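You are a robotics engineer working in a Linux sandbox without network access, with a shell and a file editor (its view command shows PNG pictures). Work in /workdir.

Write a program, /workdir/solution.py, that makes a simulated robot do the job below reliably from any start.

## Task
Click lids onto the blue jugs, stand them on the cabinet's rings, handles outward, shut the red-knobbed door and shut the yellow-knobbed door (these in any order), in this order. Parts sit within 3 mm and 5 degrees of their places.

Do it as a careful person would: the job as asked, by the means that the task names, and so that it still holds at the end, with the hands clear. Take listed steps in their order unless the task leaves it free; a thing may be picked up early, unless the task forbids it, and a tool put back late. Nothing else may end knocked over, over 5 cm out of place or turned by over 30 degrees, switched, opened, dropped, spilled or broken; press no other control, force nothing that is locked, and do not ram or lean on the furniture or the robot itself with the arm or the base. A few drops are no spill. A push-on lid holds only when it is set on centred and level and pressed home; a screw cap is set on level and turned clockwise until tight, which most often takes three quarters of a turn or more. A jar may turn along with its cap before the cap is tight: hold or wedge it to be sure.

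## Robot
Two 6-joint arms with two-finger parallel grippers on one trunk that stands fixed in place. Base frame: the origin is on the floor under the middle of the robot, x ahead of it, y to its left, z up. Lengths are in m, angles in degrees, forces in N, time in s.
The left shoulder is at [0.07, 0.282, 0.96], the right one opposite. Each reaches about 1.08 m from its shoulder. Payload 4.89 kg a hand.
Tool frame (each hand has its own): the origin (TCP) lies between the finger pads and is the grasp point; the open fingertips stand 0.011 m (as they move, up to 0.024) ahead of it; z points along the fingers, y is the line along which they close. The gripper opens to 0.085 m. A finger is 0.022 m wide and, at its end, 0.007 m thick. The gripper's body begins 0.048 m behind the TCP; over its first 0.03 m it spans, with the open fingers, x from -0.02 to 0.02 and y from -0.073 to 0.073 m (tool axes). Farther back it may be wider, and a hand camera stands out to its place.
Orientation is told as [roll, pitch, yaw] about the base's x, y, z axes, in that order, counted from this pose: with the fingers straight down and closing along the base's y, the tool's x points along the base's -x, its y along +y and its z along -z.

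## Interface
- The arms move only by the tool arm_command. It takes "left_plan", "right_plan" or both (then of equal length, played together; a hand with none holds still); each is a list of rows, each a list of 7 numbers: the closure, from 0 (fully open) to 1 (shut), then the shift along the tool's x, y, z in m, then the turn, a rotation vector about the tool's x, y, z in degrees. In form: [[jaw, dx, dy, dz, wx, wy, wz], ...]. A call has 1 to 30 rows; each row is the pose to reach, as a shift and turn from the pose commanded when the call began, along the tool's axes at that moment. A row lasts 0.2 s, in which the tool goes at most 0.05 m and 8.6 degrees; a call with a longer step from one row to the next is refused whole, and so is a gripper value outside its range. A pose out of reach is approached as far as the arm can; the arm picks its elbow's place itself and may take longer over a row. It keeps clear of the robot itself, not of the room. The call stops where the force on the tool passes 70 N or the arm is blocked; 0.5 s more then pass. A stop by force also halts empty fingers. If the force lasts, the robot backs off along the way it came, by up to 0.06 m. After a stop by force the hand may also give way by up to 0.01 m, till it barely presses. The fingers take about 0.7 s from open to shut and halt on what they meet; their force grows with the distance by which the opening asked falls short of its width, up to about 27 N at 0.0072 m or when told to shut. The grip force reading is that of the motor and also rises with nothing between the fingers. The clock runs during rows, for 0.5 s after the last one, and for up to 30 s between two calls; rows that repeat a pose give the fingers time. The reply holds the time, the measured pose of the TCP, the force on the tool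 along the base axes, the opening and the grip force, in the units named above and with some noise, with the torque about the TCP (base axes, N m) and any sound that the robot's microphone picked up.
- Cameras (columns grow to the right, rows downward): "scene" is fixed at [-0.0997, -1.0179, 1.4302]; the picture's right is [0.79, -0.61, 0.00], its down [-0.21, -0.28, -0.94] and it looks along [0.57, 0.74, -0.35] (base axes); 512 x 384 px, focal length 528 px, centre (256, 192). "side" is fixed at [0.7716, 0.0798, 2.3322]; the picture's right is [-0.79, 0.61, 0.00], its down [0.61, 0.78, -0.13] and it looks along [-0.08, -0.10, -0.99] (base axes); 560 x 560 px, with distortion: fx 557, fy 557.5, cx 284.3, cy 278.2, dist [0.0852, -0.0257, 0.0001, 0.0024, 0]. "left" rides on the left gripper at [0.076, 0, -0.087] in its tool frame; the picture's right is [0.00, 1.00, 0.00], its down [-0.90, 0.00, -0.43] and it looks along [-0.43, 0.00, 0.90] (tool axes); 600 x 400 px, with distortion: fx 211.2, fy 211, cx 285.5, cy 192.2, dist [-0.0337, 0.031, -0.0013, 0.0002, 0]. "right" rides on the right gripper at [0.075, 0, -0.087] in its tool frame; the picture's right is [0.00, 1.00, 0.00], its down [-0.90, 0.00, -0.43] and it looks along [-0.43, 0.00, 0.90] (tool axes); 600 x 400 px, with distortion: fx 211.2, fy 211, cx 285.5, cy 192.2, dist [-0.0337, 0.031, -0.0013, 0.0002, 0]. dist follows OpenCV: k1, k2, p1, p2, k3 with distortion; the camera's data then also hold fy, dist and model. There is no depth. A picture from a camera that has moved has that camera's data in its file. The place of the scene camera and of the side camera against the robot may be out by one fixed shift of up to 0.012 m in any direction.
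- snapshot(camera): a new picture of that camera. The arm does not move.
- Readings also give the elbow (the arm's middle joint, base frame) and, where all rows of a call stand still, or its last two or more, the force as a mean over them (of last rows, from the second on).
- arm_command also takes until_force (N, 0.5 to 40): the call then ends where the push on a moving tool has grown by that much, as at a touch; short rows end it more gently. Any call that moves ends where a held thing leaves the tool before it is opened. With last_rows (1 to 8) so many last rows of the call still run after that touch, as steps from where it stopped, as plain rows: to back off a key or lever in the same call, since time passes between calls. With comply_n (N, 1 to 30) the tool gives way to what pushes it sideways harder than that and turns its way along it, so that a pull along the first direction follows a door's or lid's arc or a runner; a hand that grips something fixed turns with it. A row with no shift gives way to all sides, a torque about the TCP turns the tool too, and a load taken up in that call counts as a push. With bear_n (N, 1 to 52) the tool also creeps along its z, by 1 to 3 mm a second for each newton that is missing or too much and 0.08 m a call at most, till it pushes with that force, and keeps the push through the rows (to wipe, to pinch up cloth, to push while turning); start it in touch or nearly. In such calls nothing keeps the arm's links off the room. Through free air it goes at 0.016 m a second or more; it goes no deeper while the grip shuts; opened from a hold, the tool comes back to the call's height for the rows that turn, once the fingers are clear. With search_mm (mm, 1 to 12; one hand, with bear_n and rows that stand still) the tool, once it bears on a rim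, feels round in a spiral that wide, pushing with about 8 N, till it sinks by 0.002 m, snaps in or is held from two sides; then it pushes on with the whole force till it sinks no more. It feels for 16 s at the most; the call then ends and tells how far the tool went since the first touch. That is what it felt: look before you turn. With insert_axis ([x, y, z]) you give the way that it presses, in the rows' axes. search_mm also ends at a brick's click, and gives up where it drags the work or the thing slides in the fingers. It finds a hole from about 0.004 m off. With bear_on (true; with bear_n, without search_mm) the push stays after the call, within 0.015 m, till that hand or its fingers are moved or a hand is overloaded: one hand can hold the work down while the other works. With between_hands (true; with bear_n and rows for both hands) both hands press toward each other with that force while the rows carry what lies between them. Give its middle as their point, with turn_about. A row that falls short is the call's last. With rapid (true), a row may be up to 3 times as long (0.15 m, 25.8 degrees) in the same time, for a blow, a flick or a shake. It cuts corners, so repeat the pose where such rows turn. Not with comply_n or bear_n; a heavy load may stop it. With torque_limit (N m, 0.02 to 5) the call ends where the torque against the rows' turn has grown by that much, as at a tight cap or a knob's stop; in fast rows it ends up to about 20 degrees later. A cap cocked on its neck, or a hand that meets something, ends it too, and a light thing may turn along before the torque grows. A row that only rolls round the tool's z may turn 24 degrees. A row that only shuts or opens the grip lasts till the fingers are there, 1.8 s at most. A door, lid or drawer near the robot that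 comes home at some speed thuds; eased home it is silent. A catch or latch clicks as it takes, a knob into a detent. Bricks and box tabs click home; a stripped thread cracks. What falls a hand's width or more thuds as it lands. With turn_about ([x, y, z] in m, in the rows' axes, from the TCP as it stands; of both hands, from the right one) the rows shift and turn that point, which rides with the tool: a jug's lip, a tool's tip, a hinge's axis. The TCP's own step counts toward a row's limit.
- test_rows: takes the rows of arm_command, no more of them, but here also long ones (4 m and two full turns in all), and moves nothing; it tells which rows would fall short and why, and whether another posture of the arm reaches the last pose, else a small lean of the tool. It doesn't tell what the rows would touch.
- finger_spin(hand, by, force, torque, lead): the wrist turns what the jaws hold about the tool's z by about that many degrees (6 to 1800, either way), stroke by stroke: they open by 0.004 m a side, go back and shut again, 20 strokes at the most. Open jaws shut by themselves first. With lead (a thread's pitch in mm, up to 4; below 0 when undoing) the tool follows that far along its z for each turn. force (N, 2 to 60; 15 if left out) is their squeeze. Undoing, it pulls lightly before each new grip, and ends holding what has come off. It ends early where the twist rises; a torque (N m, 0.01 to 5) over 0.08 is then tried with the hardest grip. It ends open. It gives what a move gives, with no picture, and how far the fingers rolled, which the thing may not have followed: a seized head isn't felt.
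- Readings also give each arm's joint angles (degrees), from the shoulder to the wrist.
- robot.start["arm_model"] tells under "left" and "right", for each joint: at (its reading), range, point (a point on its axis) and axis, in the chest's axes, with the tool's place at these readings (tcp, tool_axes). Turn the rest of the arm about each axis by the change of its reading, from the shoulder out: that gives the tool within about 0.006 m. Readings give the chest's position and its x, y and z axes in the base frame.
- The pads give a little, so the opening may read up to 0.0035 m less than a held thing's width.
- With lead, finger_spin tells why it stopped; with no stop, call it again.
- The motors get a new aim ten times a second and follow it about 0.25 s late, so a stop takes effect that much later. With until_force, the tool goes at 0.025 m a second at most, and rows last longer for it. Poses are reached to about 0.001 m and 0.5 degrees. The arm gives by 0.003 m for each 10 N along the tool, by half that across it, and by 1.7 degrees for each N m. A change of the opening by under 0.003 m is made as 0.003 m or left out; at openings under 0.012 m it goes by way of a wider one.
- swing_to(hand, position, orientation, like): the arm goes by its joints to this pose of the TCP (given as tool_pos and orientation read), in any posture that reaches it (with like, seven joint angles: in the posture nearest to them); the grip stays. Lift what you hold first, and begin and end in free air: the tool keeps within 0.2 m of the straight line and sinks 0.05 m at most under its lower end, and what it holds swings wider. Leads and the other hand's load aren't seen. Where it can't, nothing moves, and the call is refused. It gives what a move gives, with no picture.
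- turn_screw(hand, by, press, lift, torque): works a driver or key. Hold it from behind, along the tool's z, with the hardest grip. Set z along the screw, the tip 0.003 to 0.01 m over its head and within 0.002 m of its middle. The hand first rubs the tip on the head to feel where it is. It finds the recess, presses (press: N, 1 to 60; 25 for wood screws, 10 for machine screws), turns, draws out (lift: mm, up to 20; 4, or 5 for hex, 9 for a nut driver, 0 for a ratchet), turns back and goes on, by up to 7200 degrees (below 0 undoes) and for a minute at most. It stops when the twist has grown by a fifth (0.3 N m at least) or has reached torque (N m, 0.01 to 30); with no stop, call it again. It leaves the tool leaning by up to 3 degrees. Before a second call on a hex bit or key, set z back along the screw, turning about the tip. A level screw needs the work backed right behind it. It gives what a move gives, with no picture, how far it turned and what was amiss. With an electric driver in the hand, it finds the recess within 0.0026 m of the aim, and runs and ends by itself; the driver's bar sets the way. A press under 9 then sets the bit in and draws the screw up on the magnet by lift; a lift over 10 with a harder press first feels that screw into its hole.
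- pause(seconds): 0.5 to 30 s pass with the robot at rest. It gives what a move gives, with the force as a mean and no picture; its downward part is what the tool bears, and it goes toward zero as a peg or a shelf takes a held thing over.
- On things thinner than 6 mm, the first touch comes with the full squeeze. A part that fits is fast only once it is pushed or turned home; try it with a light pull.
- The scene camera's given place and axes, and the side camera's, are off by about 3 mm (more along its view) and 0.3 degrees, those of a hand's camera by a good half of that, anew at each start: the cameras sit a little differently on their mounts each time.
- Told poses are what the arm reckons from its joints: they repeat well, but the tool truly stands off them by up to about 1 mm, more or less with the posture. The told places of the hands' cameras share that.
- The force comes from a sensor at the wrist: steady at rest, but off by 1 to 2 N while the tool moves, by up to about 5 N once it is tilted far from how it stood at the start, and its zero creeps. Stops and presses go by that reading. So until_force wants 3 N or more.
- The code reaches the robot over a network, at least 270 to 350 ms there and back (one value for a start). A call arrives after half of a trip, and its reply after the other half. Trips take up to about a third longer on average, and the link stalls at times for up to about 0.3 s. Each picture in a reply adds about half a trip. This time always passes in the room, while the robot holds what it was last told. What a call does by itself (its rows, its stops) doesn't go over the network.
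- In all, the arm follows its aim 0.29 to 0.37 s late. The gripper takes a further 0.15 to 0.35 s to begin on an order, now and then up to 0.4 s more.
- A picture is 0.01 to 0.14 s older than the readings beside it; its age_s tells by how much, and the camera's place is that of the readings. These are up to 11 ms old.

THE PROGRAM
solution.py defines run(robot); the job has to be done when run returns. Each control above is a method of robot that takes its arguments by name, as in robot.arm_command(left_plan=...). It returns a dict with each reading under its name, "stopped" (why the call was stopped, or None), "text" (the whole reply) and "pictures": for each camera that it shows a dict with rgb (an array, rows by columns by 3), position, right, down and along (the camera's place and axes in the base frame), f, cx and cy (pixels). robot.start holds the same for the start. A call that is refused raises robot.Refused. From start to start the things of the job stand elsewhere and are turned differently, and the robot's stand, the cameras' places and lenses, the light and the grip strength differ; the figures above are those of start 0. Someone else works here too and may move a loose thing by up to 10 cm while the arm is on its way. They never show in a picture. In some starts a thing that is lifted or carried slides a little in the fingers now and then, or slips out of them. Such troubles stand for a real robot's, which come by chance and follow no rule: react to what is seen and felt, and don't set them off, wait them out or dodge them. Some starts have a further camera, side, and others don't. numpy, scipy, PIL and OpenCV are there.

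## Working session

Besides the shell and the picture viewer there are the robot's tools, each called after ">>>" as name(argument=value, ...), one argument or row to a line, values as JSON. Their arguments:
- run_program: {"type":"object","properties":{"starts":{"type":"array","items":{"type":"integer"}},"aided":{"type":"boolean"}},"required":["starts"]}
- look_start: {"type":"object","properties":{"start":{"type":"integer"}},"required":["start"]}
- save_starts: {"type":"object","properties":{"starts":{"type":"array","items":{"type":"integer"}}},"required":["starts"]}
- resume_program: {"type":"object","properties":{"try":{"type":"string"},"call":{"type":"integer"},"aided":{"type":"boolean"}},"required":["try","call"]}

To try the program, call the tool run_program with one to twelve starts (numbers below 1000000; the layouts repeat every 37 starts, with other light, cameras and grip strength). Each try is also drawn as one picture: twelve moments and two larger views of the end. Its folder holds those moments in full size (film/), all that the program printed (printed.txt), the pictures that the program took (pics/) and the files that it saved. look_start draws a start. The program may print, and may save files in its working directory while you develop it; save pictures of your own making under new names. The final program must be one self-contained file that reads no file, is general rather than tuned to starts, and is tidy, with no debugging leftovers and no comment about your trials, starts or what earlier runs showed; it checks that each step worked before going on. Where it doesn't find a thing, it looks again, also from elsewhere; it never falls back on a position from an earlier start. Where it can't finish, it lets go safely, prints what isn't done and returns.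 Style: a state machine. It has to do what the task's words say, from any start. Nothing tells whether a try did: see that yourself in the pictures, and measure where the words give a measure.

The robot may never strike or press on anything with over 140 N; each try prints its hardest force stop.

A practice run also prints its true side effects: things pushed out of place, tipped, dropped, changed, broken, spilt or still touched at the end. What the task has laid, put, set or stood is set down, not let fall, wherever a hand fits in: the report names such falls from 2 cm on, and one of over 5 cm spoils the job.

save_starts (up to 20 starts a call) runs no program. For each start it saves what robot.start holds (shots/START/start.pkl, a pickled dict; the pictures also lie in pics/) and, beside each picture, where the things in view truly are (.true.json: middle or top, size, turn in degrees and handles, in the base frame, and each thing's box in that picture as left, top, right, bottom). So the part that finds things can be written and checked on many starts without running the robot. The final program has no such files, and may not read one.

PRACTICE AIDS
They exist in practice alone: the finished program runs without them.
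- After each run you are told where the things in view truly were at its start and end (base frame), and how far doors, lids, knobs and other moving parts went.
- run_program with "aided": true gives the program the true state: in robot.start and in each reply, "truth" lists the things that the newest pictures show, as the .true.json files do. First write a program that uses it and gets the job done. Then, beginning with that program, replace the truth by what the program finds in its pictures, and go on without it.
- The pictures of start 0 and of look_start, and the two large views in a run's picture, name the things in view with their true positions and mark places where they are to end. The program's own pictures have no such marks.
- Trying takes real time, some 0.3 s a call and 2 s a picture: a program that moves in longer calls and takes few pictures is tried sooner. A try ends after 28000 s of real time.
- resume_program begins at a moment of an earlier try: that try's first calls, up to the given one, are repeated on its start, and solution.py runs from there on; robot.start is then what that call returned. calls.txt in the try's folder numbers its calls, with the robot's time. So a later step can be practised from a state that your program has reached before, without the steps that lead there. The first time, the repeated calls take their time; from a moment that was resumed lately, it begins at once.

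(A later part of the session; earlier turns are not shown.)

```bash
cd /workdir/dev; ls -la; cat dev.sh devh.sh mk.sh; wc -l p[1-7]_*.py
```

```text
total 9316
drwxr-xr-x 2 agent agent    4096 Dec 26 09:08 .
drwxr-xr-x 9 agent agent    4096 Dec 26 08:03 ..
-rw-r--r-- 1 agent agent   10158 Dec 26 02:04 aided1.py
-rw-r--r-- 1 agent agent    3441 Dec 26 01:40 base.py
-rw-r--r-- 1 agent agent     429 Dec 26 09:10 c0.txt
-rw-r--r-- 1 agent agent     540 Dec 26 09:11 c1.txt
-rw-r--r-- 1 agent agent     998 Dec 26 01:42 cam.py
-rw-r--r-- 1 agent agent    2875 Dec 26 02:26 collect.py
-rw-r--r-- 1 agent agent     339 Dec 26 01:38 common.py
-rw-r--r-- 1 agent agent    1720 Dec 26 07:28 cover.py
-rw-r--r-- 1 agent agent     596 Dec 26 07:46 cover2.py
-rwxr-xr-x 1 agent agent      59 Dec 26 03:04 dev.sh
-rwxr-xr-x 1 agent agent      67 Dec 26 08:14 devh.sh
-rw-r--r-- 1 agent agent    6547 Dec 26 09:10 devlog.py
-rw-r--r-- 1 agent agent   10494 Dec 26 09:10 e1.py
-rw-r--r-- 1 agent agent     259 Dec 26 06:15 ed.py
-rw-r--r-- 1 agent agent    1774 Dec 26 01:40 exp1.py
-rw-r--r-- 1 agent agent    2151 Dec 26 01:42 exp2.py
-rw-r--r-- 1 agent agent    2045 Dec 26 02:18 exp3.py
-rw-r--r-- 1 agent agent    1438 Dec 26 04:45 exp4.py
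-rw-r--r-- 1 agent agent    1502 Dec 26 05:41 exp5.py
-rw-r--r-- 1 agent agent     917 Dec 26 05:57 exp6.py
-rw-r--r-- 1 agent agent    1832 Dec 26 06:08 exp7.py
-rw-r--r-- 1 agent agent    1530 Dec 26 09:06 exp8.py
-rw-r--r-- 1 agent agent    2039 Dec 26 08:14 hook.py
-rw-r--r-- 1 agent agent     155 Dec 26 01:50 lib.py
-rw-r--r-- 1 agent agent 3041556 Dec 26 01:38 m_scene.png
-rw-r--r-- 1 agent agent 4738497 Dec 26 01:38 m_side.png
-rwxr-xr-x 1 agent agent     105 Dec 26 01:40 mk.sh
-rw-r--r-- 1 agent agent    2482 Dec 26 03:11 o1.txt
-rw-r--r-- 1 agent agent    2331 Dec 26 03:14 o2.txt
-rw-r--r-- 1 agent agent    1914 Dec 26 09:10 offplan.py
-rw-r--r-- 1 agent agent    5761 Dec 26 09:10 p1_geometry.py
-rw-r--r-- 1 agent agent   22022 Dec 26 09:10 p2_world.py
-rw-r--r-- 1 agent agent   24255 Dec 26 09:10 p3_plans.py
-rw-r--r-- 1 agent agent    5201 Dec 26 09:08 p4_hands.py
-rw-r--r-- 1 agent agent   13599 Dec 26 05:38 p5_vision.py
-rw-r--r-- 1 agent agent   16022 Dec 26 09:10 p6_things.py
-rw-r--r-- 1 agent agent   22097 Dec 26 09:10 p7_job.py
-rw-r--r-- 1 agent agent     543 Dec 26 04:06 pics.py
-rw-r--r-- 1 agent agent     897 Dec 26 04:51 q.py
-rw-r--r-- 1 agent agent    3031 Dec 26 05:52 q10.py
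-rw-r--r-- 1 agent agent    2533 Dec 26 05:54 q11.py
-rw-r--r-- 1 agent agent    1463 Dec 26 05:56 q12.py
-rw-r--r-- 1 agent agent     494 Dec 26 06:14 q13.py
-rw-r--r-- 1 agent agent    1183 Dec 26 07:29 q14.py
-rw-r--r-- 1 agent agent     947 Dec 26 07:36 q15.py
-rw-r--r-- 1 agent agent    1143 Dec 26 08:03 q16.py
-rw-r--r-- 1 agent agent     424 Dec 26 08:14 q17.py
-rw-r--r-- 1 agent agent     883 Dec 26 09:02 q18.py
-rw-r--r-- 1 agent agent     683 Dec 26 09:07 q19.py
-rw-r--r-- 1 agent agent     882 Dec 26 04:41 q2.py
-rw-r--r-- 1 agent agent     387 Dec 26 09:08 q20.py
-rw-r--r-- 1 agent agent    3617 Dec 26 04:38 q3.py
-rw-r--r-- 1 agent agent    1057 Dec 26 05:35 q4.py
-rw-r--r-- 1 agent agent    1136 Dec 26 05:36 q5.py
-rw-r--r-- 1 agent agent    1397 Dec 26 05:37 q6.py
-rw-r--r-- 1 agent agent    1409 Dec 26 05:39 q7.py
-rw-r--r-- 1 agent agent    2049 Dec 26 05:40 q8.py
-rw-r--r-- 1 agent agent     499 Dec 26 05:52 q9.py
-rw-r--r-- 1 agent agent    1087 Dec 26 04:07 rlib.py
-rw-r--r-- 1 agent agent     862 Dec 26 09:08 rplan.py
-rw-r--r-- 1 agent agent     414 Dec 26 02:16 show.py
-rw-r--r-- 1 agent agent    1790 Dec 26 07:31 stock.py
-rw-r--r-- 1 agent agent    1731 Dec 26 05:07 summ.py
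-rw-r--r-- 1 agent agent  960365 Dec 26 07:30 t.png
-rw-r--r-- 1 agent agent  397034 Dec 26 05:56 t1.png
-rw-r--r-- 1 agent agent    1095 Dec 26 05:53 truth.py
-rw-r--r-- 1 agent agent     546 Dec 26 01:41 view.py
-rw-r--r-- 1 agent agent    2292 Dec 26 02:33 vlib.py
-rw-r--r-- 1 agent agent     750 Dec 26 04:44 zoom.py
#!/bin/bash
cd /workdir/dev; ./mk.sh p[1-7]_*.py devlog.py
#!/bin/bash
cd /workdir/dev; ./mk.sh p[1-7]_*.py devlog.py hook.py
#!/bin/bash
cd /workdir/dev; cat "$@" > /workdir/solution.py; python3 -m py_compile /workdir/solution.py
   167 p1_geometry.py
   460 p2_world.py
   437 p3_plans.py
   121 p4_hands.py
   258 p5_vision.py
   287 p6_things.py
   470 p7_job.py
  2200 total
```

```bash
cd /workdir/dev; cat p1_geometry.py p2_world.py
```

```text
"""Clicks lids onto the blue jugs, stands them on the cabinet's rings with the handles outward
and shuts both doors.

A state machine (Job) drives the work. Things are found by fitting their known shapes to the
pictures of the hand cameras; every move is planned against a model of the scene.
Poses are 4 x 4 matrices in the base frame; lengths are in m, angles in degrees.
"""
import contextlib
import functools
import itertools
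from collections import Counter
from dataclasses import dataclass, field, replace

import cv2
import numpy as np
from scipy import ndimage, special
from scipy.spatial.transform import Rotation

# ---------------------------------------------------------------------------- shapes of the things

# Jug frame: origin in the middle of the foot, z up the axis, x toward the handle.
JUG_HEIGHT = 0.147
JUG_FOOT_RADIUS = 0.0355
JUG_RIM_RADIUS = 0.0454
# The ways it lies: its middle's height, its axis' rise and its handle's turn from straight down.
LYING_WAYS = {'left': (0.0405, 3.8, 66.0), 'right': (0.0405, 3.8, -66.0),
              'on handle': (0.083, 10.0, 0.0), 'propped': (0.077, 45.0, 0.0)}
HANDLE_WIDTH = 0.023
HANDLE_THICKNESS = 0.009
# Along the handle: the distance from the axis, the height, the thickness and the width.
HANDLE = np.array([[0.0460, 0.1386, 0.0092, 0.0239], [0.0720, 0.1353, 0.0100, 0.0226],
                   [0.0788, 0.1280, 0.0094, 0.0224], [0.0810, 0.1200, 0.0090, 0.0222],
                   [0.0815, 0.1000, 0.0086, 0.0205], [0.0813, 0.0818, 0.0082, 0.0189],
                   [0.0784, 0.0603, 0.0068, 0.0162], [0.0764, 0.0463, 0.0061, 0.0134]])

# Lid frame: origin in the middle of the plug's end, z up, x along the tab.
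LID_RADIUS = 0.0446
LID_PLUG_RADIUS = 0.0425
LID_FLANGE = 0.025
LID_HEIGHT = 0.046
LID_SEAT = 0.128
TAB_LENGTH = 0.032
TAB_WIDTH = 0.012

# Cabinet frame: origin on the board midway between the hinges, x to the right, y into the cabinet.
CABINET_HALF_WIDTH = 0.1835
CABINET_DEPTH = 0.157
CABINET_HEIGHT = 0.255
CABINET_WALL = 0.0115
CABINET_FLOOR = 0.0095
RING_RADIUS = 0.041
RING_LINE = 0.004
RING_SPOTS = np.array([[-0.1125, 0.095], [0.0, 0.095], [0.1125, 0.095]])
JUG_COUNT = len(RING_SPOTS)
DOOR_WIDTH = 0.183
DOOR_THICKNESS = 0.013
DOOR_OPEN, DOOR_STOP = 112.0, 120.0
DOOR_SIDE = {'red': -1, 'yellow': 1}
KNOB = (0.1676, 0.0276, 0.150)
KNOB_RADIUS = 0.012
BOARD_X, BOARD_Y, BOARD_THICKNESS = 0.43, (-0.186, 0.174), 0.012
TABLE_EDGE = -0.21

X, Y, Z = np.eye(3)

# ---------------------------------------------------------------------------------------- poses


def shift(x=0.0, y=0.0, z=0.0):
    pose = np.eye(4)
    pose[:3, 3] = x, y, z
    return pose


def turn(axis, degrees):
    pose = np.eye(4)
    pose[:3, :3] = Rotation.from_rotvec(np.multiply(axis, degrees), degrees=True).as_matrix()
    return pose


def nudge(values):
    """The pose given by a shift (m) and a rotation vector (rad)."""
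    pose = shift(*values[:3])
    pose[:3, :3] = Rotation.from_rotvec(values[3:]).as_matrix()
    return pose


inverse = np.linalg.inv
FINGERS_DOWN = np.diag([-1.0, 1.0, -1.0, 1.0])


def hand_pose(point, heading=0.0, lean=0.0, roll=0.0):
    """The tool at a point, its fingers leaning from straight down toward a heading."""
    return shift(*point) @ turn(Z, heading) @ turn(Y, -lean) @ FINGERS_DOWN @ turn(Z, roll)


def apply(pose, points):
    return np.asarray(points, float) @ np.swapaxes(pose[..., :3, :3], -1, -2) + (
        pose[..., None, :3, 3] if pose.ndim > 2 else pose[:3, 3])


def unit(vectors):
    return vectors / np.maximum(np.linalg.norm(vectors, axis=-1, keepdims=True), 1e-12)


def wrap(degrees):
    return (degrees + 180.0) % 360.0 - 180.0


def heading_of(vector):
    return np.degrees(np.arctan2(vector[1], vector[0]))


def tilt_of(pose):
    return np.degrees(np.arccos(np.clip(pose[2, 2], -1.0, 1.0)))


def gap(a, b):
    """The distance and the angle between two poses."""
    cosine = (np.sum(a[..., :3, :3] * b[..., :3, :3], axis=(-1, -2)) - 1.0) / 2.0
    return (np.linalg.norm(a[..., :3, 3] - b[..., :3, 3], axis=-1),
            np.degrees(np.arccos(np.clip(cosine, -1.0, 1.0))))


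def along(a, b, parts):
    """The poses at these parts of the straight way from a to b."""
    parts = np.asarray(parts)[:, None]
    swing = Rotation.from_matrix(a[:3, :3].T @ b[:3, :3]).as_rotvec()
    poses = np.tile(np.eye(4), (len(parts), 1, 1))
    poses[:, :3, :3] = a[:3, :3] @ Rotation.from_rotvec(parts * swing).as_matrix()
    poses[:, :3, 3] = a[:3, 3] + parts * (b[:3, 3] - a[:3, 3])
    return poses


def between(a, b, step, step_angle):
    """Evenly spaced poses on the straight way from a to b, without a and with b."""
    distance, angle = gap(a, b)
    count = int(max(1, np.ceil(distance / step), np.ceil(angle / step_angle)))
    return along(a, b, np.arange(1, count + 1) / count)


def circle(radius, height, count=48):
    angle = np.arange(count) * 2.0 * np.pi / count
    return np.stack([radius * np.cos(angle), radius * np.sin(angle), np.full(count, height)], 1)


def beads(a, b, radius, count):
    """A row of spheres (x, y, z, radius) from a to b."""
    return np.c_[np.linspace(a, b, count), np.full(count, radius)]


def moved(pose, spheres):
    return np.c_[apply(pose, spheres[:, :3]), spheres[:, 3]]


def jug_radius(height):
    return np.interp(height, [0.0, 0.12, JUG_HEIGHT], [JUG_FOOT_RADIUS, 0.043, JUG_RIM_RADIUS])


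def standing(x, y, z, heading):
    return shift(x, y, z) @ turn(Z, heading)


def lying(x, y, z, heading, way):
    """A jug on its side on a top at height z, its middle over x, y and its mouth toward the heading."""
    height, rise, roll = LYING_WAYS[way]
    return standing(x, y, z + height, heading) @ turn(Y, 90.0 - rise) @ standing(0.0, 0.0, -JUG_HEIGHT / 2, roll)
# ------------------------------------------------------------------------------ the scene's model


@dataclass(eq=False)
class Solid:
    """A box with half sizes, grown by a radius in its own x and y."""
    pose: np.ndarray
    half: tuple
    radius: float = 0.0
    support: bool = False

    def distance(self, points):
        pose = self.pose.astype(np.float32)
        out = np.abs((points - pose[:3, 3]) @ pose[:3, :3]) - np.float32(self.half)
        x, y, z = out[..., 0], out[..., 1], out[..., 2]
        flat = (np.hypot(np.maximum(x, 0), np.maximum(y, 0))
                + np.minimum(np.maximum(x, y), 0) - np.float32(self.radius))
        return np.hypot(np.maximum(flat, 0), np.maximum(z, 0)) + np.minimum(np.maximum(flat, z), 0)


def box(frame, x, y, z, support=False):
    low, high = np.sort(np.array([x, y, z], float), axis=1).T
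    return Solid(frame @ shift(*(low + high) / 2), tuple((high - low) / 2), 0.0, support)


def drum(frame, radius, low, high):
    return Solid(frame @ shift(z=(low + high) / 2), (0.0, 0.0, (high - low) / 2), radius)


def rod(a, b, radius):
    frame = shift(*a)
    frame[:3, :3] = Rotation.align_vectors([b - a], [Z])[0].as_matrix()
    return drum(frame, radius, -radius, np.linalg.norm(b - a) + radius)


@dataclass(eq=False)
class Lid:
    pose: np.ndarray
    failures: Counter = field(default_factory=Counter)  # by hand and kind of grasp
    left: list = field(default_factory=list)  # the poses that it was taken from
    missed: bool = False  # it may well not be at its pose any more
    name = 'lid'
    upright = True

    @property
    def middle(self):
        return apply(self.pose, [0.0, 0.0, LID_FLANGE])

    def turn_tab(self, degrees):
        self.pose = self.pose @ turn(Z, degrees)

    def solids(self):
        return [drum(self.pose, LID_RADIUS, 0.0, 0.029),
                box(self.pose, (-TAB_LENGTH / 2, TAB_LENGTH / 2), (-TAB_WIDTH / 2, TAB_WIDTH / 2),
                    (0.029, LID_HEIGHT))]

    def spheres(self):
        return np.c_[np.r_[circle(0.032, 0.012, 12), [[0.0, 0.0, 0.012]]], np.full(13, 0.0125)]


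@dataclass(eq=False)
class Jug:
    pose: np.ndarray
    tab: float = None  # the turn of its lid's tab from the handle; None without a lid
    clicked: bool = False
    placed: bool = False
    failures: Counter = field(default_factory=Counter)
    left: list = field(default_factory=list)
    missed: bool = False
    name = 'jug'

    @property
    def upright(self):
        return tilt_of(self.pose) < 30.0

    @property
    def lidded(self):
        return self.tab is not None

    @property
    def middle(self):
        return apply(self.pose, [0.0, 0.0, JUG_HEIGHT / 2])

    def turn_tab(self, degrees):
        self.tab = (self.tab or 0.0) + degrees

    def seat(self):
        """The pose of its lid in its own frame."""
        return standing(0.0, 0.0, LID_SEAT, self.tab or 0.0)

    def solids(self):
        half = HANDLE_WIDTH / 2
        parts = [drum(self.pose, jug_radius(0.07), 0.0, 0.07),
                 drum(self.pose, JUG_RIM_RADIUS + 0.001, 0.07, JUG_HEIGHT),
                 box(self.pose, (0.04, 0.084), (-half, half), (0.13, 0.145)),
                 box(self.pose, (0.072, 0.087), (-half, half), (0.045, 0.13))]
        return parts + (Lid(self.pose @ self.seat()).solids() if self.lidded else [])

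    def spheres(self):
        parts = [[[0.0, 0.0, h, jug_radius(h)] for h in (0.037, 0.06, 0.083, 0.104)],
                 np.c_[circle(0.024, 0.012, 8), np.full(8, 0.012)],
                 np.c_[circle(0.032, 0.136, 10), np.full(10, 0.015)],
                 [[r, 0.0, h, 0.011] for r, h in HANDLE[1:, :2]]]
        if self.lidded:
            parts.append([[0.0, 0.0, LID_SEAT + 0.03, 0.02]])
        return np.concatenate(parts)


@dataclass
class Scene:
    cabinet: np.ndarray = None
    doors: dict = field(default_factory=lambda: dict.fromkeys(DOOR_SIDE, DOOR_STOP))
    jugs: list = field(default_factory=list)
    lids: list = field(default_factory=list)
    surveyed: bool = True

    def local(self, points):
        return apply(inverse(self.cabinet), points)

    def door_frame(self, colour, angle=None):
        """Origin at the hinge's foot, x along the door, y out of its outer face (mirrored for one door)."""
        side = DOOR_SIDE[colour]
        angle = self.doors[colour] if angle is None else angle
        return (self.cabinet @ shift(side * CABINET_HALF_WIDTH) @ turn(Z, side * angle)
                @ np.diag([-side, -1.0, 1.0, 1.0]))

    def door_solids(self, colour, angle=None):
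        frame = self.door_frame(colour, angle)
        along, out, up = KNOB
        return [box(frame, (0.0, DOOR_WIDTH), (0.0, DOOR_THICKNESS), (0.0, CABINET_HEIGHT)),
                box(frame, (along - 0.013, along + 0.013), (0.0, out + 0.008), (up - 0.013, up + 0.013))]

    def free_swing(self, colour, goal=DOOR_OPEN):
        """The angle nearest to the goal that a door can be swung to without pushing a jug or a lid."""
        spheres = np.concatenate([np.zeros((0, 4))] + [moved(thing.pose, thing.spheres())
                                                       for thing in self.jugs + self.lids])
        angles = np.linspace(self.doors[colour], goal, 30)
        rooms = np.array([clearance_of(spheres[None, :, :3], spheres[:, 3], self.door_solids(colour, angle))[0]
                          for angle in angles])
        pushing = (rooms[1:] < 0.003) & (rooms[1:] < rooms[:-1])
        return angles[pushing.argmax()] if pushing.any() else goal

    def ring(self, index):
        """The pose of a jug that stands on a ring with its handle outward."""
        return self.cabinet @ standing(*RING_SPOTS[index], CABINET_FLOOR, -90.0)

    def nearest_ring(self, jug):
        return min(map(self.ring, range(JUG_COUNT)), key=lambda ring: gap(ring, jug.pose)[0])

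    def free_rings(self, jug):
        """The numbers of the rings that no other jug stands on."""
        return [index for index in range(JUG_COUNT)
                if all(gap(self.ring(index), other.pose)[0] > 0.05 for other in self.jugs if other is not jug)]

    def inside(self, points):
        x, y, _ = np.moveaxis(self.local(points), -1, 0)
        return (abs(x) < CABINET_HALF_WIDTH) & (0.0 < y) & (y < CABINET_DEPTH)

    def top_under(self, points, radius=0.0):
        """The height of what a thing with a foot of that radius stands on at each point."""
        x, y, _ = np.moveaxis(self.local(points), -1, 0)
        on_board = (abs(x) < BOARD_X + radius) & (BOARD_Y[0] - radius < y) & (y < BOARD_Y[1] + radius)
        return self.cabinet[2, 3] + self.inside(points) * CABINET_FLOOR - ~on_board * BOARD_THICKNESS

    def edge_toll(self, points):
        """What it costs to carry a thing through each point: much near and beyond the table's edge."""
        _, y, z = np.moveaxis(self.local(points), -1, 0)
        return 8.0 * special.expit((TABLE_EDGE + 0.25 * z - y) / 0.025)

    def rests(self, thing):
        """Whether a thing's pose has it down on a top."""
        spheres = moved(thing.pose, thing.spheres())
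        return (spheres[:, 2] - spheres[:, 3] - self.top_under(spheres[:, :3])).min() < 0.008

    def steady(self, jug):
        """Whether a jug stands well away from the board's edge, so that it can be pressed on."""
        tops = self.top_under(apply(jug.pose, circle(0.02, 0.0, 8)))
        return jug.upright and tilt_of(jug.pose) < 3.0 and np.ptp(tops) == 0.0

    def walls(self):
        frame, wide, inner = self.cabinet, CABINET_HALF_WIDTH, CABINET_HALF_WIDTH - CABINET_WALL
        depth, height = (0.0, CABINET_DEPTH), (0.0, CABINET_HEIGHT)
        return [box(frame, (-wide, -inner), depth, height), box(frame, (inner, wide), depth, height),
                box(frame, (-wide, wide), (CABINET_DEPTH - 0.008, CABINET_DEPTH), height)]

    def has_room_for(self, thing):
        """Whether a supposed thing stays out of the furniture and the doors, or nearly."""
        spheres = moved(thing.pose, thing.spheres())
        solids = self.walls() + [self.door_solids(colour)[0] for colour in DOOR_SIDE]
        solids += [solid for solid in self.furniture() if solid.support]
        return clearance_of(spheres[None, :, :3], spheres[:, 3], solids)[0] > -0.013

    def screens(self, without=()):
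        """What may hide a thing from a camera."""
        rail = box(self.cabinet, (-CABINET_HALF_WIDTH, CABINET_HALF_WIDTH), (0.0, CABINET_WALL),
                   (CABINET_HEIGHT - 0.013, CABINET_HEIGHT))
        doors = [self.door_solids(colour)[0] for colour in DOOR_SIDE if colour not in without]
        things = [solid for thing in self.jugs + self.lids if thing not in without for solid in thing.solids()[:2]]
        return self.walls() + [rail] + doors + things

    def furniture(self):
        """The cabinet, what it stands on, and the parts of the room that the arms keep out of."""
        frame, wide, table = self.cabinet, CABINET_HALF_WIDTH, -BOARD_THICKNESS
        back = max([0.27] + [self.local(thing.middle)[1] + 0.12 for thing in self.jugs + self.lids])
        return self.walls() + [
            box(frame, (-wide, wide), (0.0, CABINET_DEPTH), (CABINET_HEIGHT - 0.013, CABINET_HEIGHT)),
            box(frame, (-wide, wide), (0.0, CABINET_DEPTH), (-0.1, CABINET_FLOOR), support=True),
            box(frame, (-BOARD_X, BOARD_X), BOARD_Y, (-0.1, 0.0), support=True),
            box(frame, (-BOARD_X, BOARD_X), (BOARD_Y[1] - 0.01, BOARD_Y[1]), (0.0, 0.012), support=True),
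            box(frame, (-1.5, 1.5), (TABLE_EDGE, 1.0), (-0.7, table), support=True),
            box(frame, (-0.45, 1.5), (back, 1.0), (table, 0.22)),
            box(frame, (-1.5, -0.45), (back + 0.02, 1.0), (table, 0.03)),
            box(frame, (0.60, 1.5), (-1.5, TABLE_EDGE), (-0.7, 1.5))]

    def solids(self, without=()):
        if self.cabinet is None:
            return [box(np.eye(4), (0.3, 2.0), (-2.0, 2.0), (0.0, 1.02))]
        solids = self.furniture()
        if not self.surveyed:
            solids.append(box(self.cabinet, (-1.0, 1.0), (TABLE_EDGE, 0.3), (0.0, LID_SEAT + LID_HEIGHT)))
        for colour in DOOR_SIDE:
            if colour not in without:
                solids += self.door_solids(colour)
        for thing in self.jugs + self.lids:
            if thing not in without:
                solids += thing.solids()
        return solids


def clearance_of(points, radii, solids):
    """For each set of spheres, the least distance to the solids (cut off at 0.06 m)."""
    points, radii = points.astype(np.float32), radii.astype(np.float32)
    least = np.full(len(points), 0.06, np.float32)
    if not points.size:
        return least
    middle = (points.min(axis=1) + points.max(axis=1)) / 2
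    extent = (np.linalg.norm(points - middle[:, None], axis=2) + radii).max(axis=1)
    for solid in solids:
        near = np.flatnonzero(solid.distance(middle) - extent < least)
        if near.size:
            least[near] = np.minimum(least[near], (solid.distance(points[near]) - radii).min(axis=1))
    return least


# ------------------------------------------------------------------------------ the robot's model

FULL_OPENING = 0.085


def tip_reach(opening):
    """How far the fingertips stand ahead of the TCP."""
    return np.sqrt(0.0571 ** 2 - (opening / 2 - 0.005) ** 2) - 0.0325


def finger_spheres(opening):
    half, tip = opening / 2, tip_reach(opening)
    elbow = np.interp(opening, [0.0, 0.045, FULL_OPENING], [0.056, 0.061, 0.063]), tip - 0.096
    knuckle = half + 0.024, tip - 0.052
    one = np.concatenate([
        [[x, half + 0.0055, tip - back, 0.0058] for x in (-0.0055, 0.0055) for back in (0.005, 0.017, 0.03)],
        [[0.0, half + 0.012, tip - 0.042, 0.012]],
        *[beads((x, *knuckle), (x, *elbow), 0.009, 4) for x in (-0.009, 0.009)]])
    return np.r_[one, one * [1, -1, 1, 1]]


HAND_SPHERES = np.concatenate([
    beads((0, -0.02, -0.07), (0, 0.02, -0.07), 0.024, 3),
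    beads((0, 0, -0.105), (0, 0, -0.205), 0.042, 5),
    beads((0.083, 0, -0.101), (0.05, 0, -0.118), 0.02, 2),
    [[-0.043, y, z, 0.017] for y in (-0.01, 0.01) for z in (-0.096, -0.112)]])


class Kinematics:
    """Closed-form inverse kinematics of one arm, with the elbow up and the wrist not flipped."""

    def __init__(self, model, chest):
        points = apply(chest, model['point'])
        across = unit(chest[:3, :3] @ model['axis'][1])
        self.sign = np.sign(model['axis'][0][2])
        self.base = points[0]

        def flat(vector):
            return np.linalg.norm(vector - (vector @ across) * across)

        tcp, fingers = apply(chest, model['tcp']), chest[:3, :3] @ model['tool_axes'][2]
        link = unit(chest[:3, :3] @ model['axis'][5])
        self.upper, self.fore = flat(points[3] - points[1]), flat(points[4] - points[3])
        self.link = abs((tcp - points[4]) @ link)
        self.tool = (tcp - points[5]) @ fingers
        self.offset = (points[5] - self.base) @ across
        self.limits = np.delete(np.array(model['range']), 2, axis=0) + [6.0, -6.0]
        self.limits[1:3, 0] = -45.0, 14.0
        self.limits[4] = 20.0, 143.0

    def solve(self, poses):
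        """Joint angles, whether they are allowed, and the arm's corner points for each pose."""
        fingers = poses[:, :3, 2]
        wrist = poses[:, :3, 3] - self.tool * fingers - self.base
        out = np.hypot(wrist[:, 0], wrist[:, 1])
        swing = np.arctan2(wrist[:, 1], wrist[:, 0]) - np.arcsin(np.clip(self.offset / out, -1, 1))
        ahead = np.stack([np.cos(swing), np.sin(swing), 0 * swing], 1)
        across = np.cross(Z, ahead)
        link = unit(np.cross(fingers, across))
        joint = wrist - self.link * link
        reach, height = np.sum(joint * ahead, 1), joint[:, 2]
        cosine = (reach ** 2 + height ** 2 - self.upper ** 2 - self.fore ** 2) / (2 * self.upper * self.fore)
        elbow = np.arccos(np.clip(cosine, -1, 1))
        shoulder = np.arctan2(reach, height) - np.arctan2(self.fore * np.sin(elbow),
                                                          self.upper + self.fore * np.cos(elbow))

        def about(axis, a, b):
            return np.arctan2(np.sum(np.cross(a, b) * axis, 1), np.sum(a * b, 1))

        angles = np.degrees(np.stack([
            self.sign * swing, shoulder, elbow,
            shoulder + elbow - np.arctan2(np.sum(link * ahead, 1), link[:, 2]) + np.pi / 2,
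            np.pi / 2 - self.sign * about(link, np.cross(across, link), fingers),
            self.sign * about(fingers, -link, poses[:, :3, 0])], 1))
        angles[:, 3] = wrap(angles[:, 3] - 100.0) + 100.0
        allowed = np.all((angles > self.limits[:, 0]) & (angles < self.limits[:, 1]), 1) & (out > 0.19)
        bend = self.upper * (np.sin(shoulder)[:, None] * ahead + np.cos(shoulder)[:, None] * Z)
        inward = self.offset * across
        corners = self.base + np.stack([inward, bend + inward, bend, joint - 1.1 * inward,
                                        joint - 0.02 * link, wrist + 0.02 * link], 1)
        return angles, allowed, corners

    @staticmethod
    def spheres(corners):
        """The middles and radii of spheres round the upper arm, the forearm and the wrist."""
        rows = [(0, 1, 0.062, 6), (2, 3, 0.052, 8), (3, 4, 0.048, 4), (4, 5, 0.048, 4)]
        points = [np.linspace(corners[:, a], corners[:, b], count, axis=1) for a, b, _, count in rows]
        return np.concatenate(points, 1), np.concatenate([np.full(n, r) for _, _, r, n in rows])

    def solids(self, pose):
        corners = self.solve(pose[None])[2][0]
        return [rod(corners[a], corners[a + 1], 0.065) for a in range(5)] + [
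            drum(pose, 0.1, -self.tool - 0.06, 0.03)]


def trunk_solids(chest, arms):
    return [box(chest, (-0.1, 0.155), (-0.55, 0.55), (-0.22, -0.155)), drum(chest, 0.07, -1.0, 1.0)] + [
        drum(shift(*arm.base), 0.095, -0.17, 0.1) for arm in arms]


class Space:
    """Where one arm, with its fingers' opening and its load, can go among solids."""

    MARGIN = 0.022

    def __init__(self, kinematics, solids, trunk, opening, load=None):
        self.kinematics, self.solids, self.trunk = kinematics, solids, trunk
        self.fingers = finger_spheres(opening)
        self.load = np.zeros((0, 4)) if load is None else load

    def clearance(self, poses, touching=False):
        """The room left at each pose, -1 where it is out of reach. With touching, the load and
        the fingers may come down to what supports things."""
        _, allowed, corners = self.kinematics.solve(poses)
        room = np.full(len(poses), -1.0)
        poses, corners = poses[allowed], corners[allowed]
        arm, arm_radii = self.kinematics.spheres(corners)
        solids = self.solids + self.trunk
        upright = [solid for solid in solids if not solid.support]
        hand = apply(poses, HAND_SPHERES[:, :3])
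        load = apply(poses, self.load[:, :3])
        parts = [clearance_of(arm[:, 1:6], arm_radii[1:6], self.solids),
                 clearance_of(arm[:, 6:], arm_radii[6:], solids),
                 clearance_of(hand, HAND_SPHERES[:, 3], solids),
                 clearance_of(apply(poses, self.fingers[:, :3]), self.fingers[:, 3],
                              upright if touching else solids),
                 clearance_of(load, self.load[:, 3], upright if touching else solids)]
        ends = np.concatenate([hand, load[:, :4]], 1)
        radii = np.r_[HAND_SPHERES[:, 3], self.load[:4, 3]]
        own = np.linalg.norm(ends[:, :, None] - arm[:, None, :13], axis=3) - radii[:, None] - arm_radii[:13]
        room[allowed] = np.min(parts + [own.min(axis=(1, 2), initial=1.0)], axis=0)
        return room

    def line_room(self, a, b, touching=False):
        """The poses on the straight way from a to b and the room at each; -1 where a joint would jump."""
        poses = np.concatenate([a[None], between(a, b, 0.012, 3.0)])
        angles, allowed, _ = self.kinematics.solve(poses)
        if not allowed[1:].all() or np.abs(np.diff(angles, axis=0)).max() > 15.0:
            return poses, np.full(len(poses), -1.0)
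        return poses, self.clearance(poses, touching)

    def blocked(self, a, b):
        """Whether the hand or the load plainly runs into a solid between poses a and b; one of them is many."""
        probes = np.r_[HAND_SPHERES[[1, 4]], self.load[:1]]
        points = np.linspace(*np.broadcast_arrays(apply(a, probes[:, :3]), apply(b, probes[:, :3])), 12, axis=1)
        return clearance_of(points[:, 1:-1].reshape(len(points), -1, 3), np.tile(probes[:, 3], 10), self.solids) < -0.01

    def length(self, a, b, toll):
        """How long the straight ways from a to b count, with the toll for where the load passes."""
        distance, angle = gap(a, b)
        if toll is None:
            return np.hypot(distance, 0.002 * angle)
        here, there = (pose[..., :3, :] @ np.r_[self.load[:, :3].mean(axis=0), 1.0] for pose in (a, b))
        tolls = [toll(here + part * (there - here)) for part in np.arange(0.1, 1.0, 0.2)]
        return np.hypot(distance, 0.002 * angle) + distance * np.mean(tolls, axis=0)

    def route(self, start, goal, toll=None):
        """Way points to the goal, with two corners at most and room to spare; None if there are none."""
        ends = np.array([start, goal])
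        end_room = self.clearance(ends)
        if end_room[1] < 0.0:
            return None

        def free(a, b):
            poses, room = self.line_room(a, b)
            distance, angle = gap(poses[:, None], ends[None])
            needed = (end_room - 0.002 + 0.1 * (distance + 0.001 * angle)).min(axis=1)
            return bool(np.all(room[1:] >= np.clip(needed[1:], -0.01, self.MARGIN)))

        if free(start, goal):
            return [goal]
        nodes = self.corners(start, goal)
        if not len(nodes):
            return None
        first, last = (np.where(self.blocked(end, nodes), np.inf, self.length(end, nodes, toll)) for end in ends)
        cost = first[:, None] + self.length(nodes[:, None], nodes[None], toll) + last[None] + 0.05
        cost[np.diag_indices(len(nodes))] -= 0.05
        cost[gap(nodes[:, None], nodes[None])[1] > 170.0] = np.inf
        leaves, arrives = {}, {}
        for _ in range(1500):
            i, j = np.unravel_index(np.argmin(cost), cost.shape)
            if cost[i, j] == np.inf:
                break
            if i not in leaves:
                leaves[i] = free(start, nodes[i])
                cost[i, self.blocked(nodes[i], nodes) if leaves[i] else slice(None)] = np.inf
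            elif j not in arrives:
                arrives[j] = free(nodes[j], goal)
                cost[:, j] += 0.0 if arrives[j] else np.inf
            elif i == j or free(nodes[i], nodes[j]):
                return [nodes[i], goal] if i == j else [nodes[i], nodes[j], goal]
            else:
                cost[i, j] = np.inf
        return None

    def corners(self, start, goal, count=260):
        """Free poses to route through; they keep the load as level as it is at one of the ends."""
        rng = np.random.default_rng(0)
        nodes = []
        for end in (start, goal):
            inward = unit((self.kinematics.base - end[:3, 3]) * [1, 1, 0])
            for up, back in itertools.product((0.0, 0.05, 0.1, 0.16, 0.23, 0.27, 0.3), (-0.05, 0.0, 0.08, 0.16)):
                nodes += [shift(*(up * Z + back * inward)) @ end, shift(z=up) @ end @ shift(z=-back - 0.05)]
        low = np.minimum(start[:3, 3], goal[:3, 3]) - [0.25, 0.25, 0.0]
        high = np.maximum(start[:3, 3], goal[:3, 3]) + [0.12, 0.2, 0.3]
        for _ in range(4 * count):
            end = (start, goal)[rng.integers(2)]
            if not len(self.load) and rng.random() < 0.3:
                end = FINGERS_DOWN
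            node = turn(Z, rng.choice([0.0, rng.normal(0.0, 40.0), rng.uniform(-180.0, 180.0)])) @ end
            node[:3, 3] = rng.uniform(low, high)
            nodes.append(node)
        nodes = np.array(nodes)
        return nodes[self.clearance(nodes) > self.MARGIN][:count]
```

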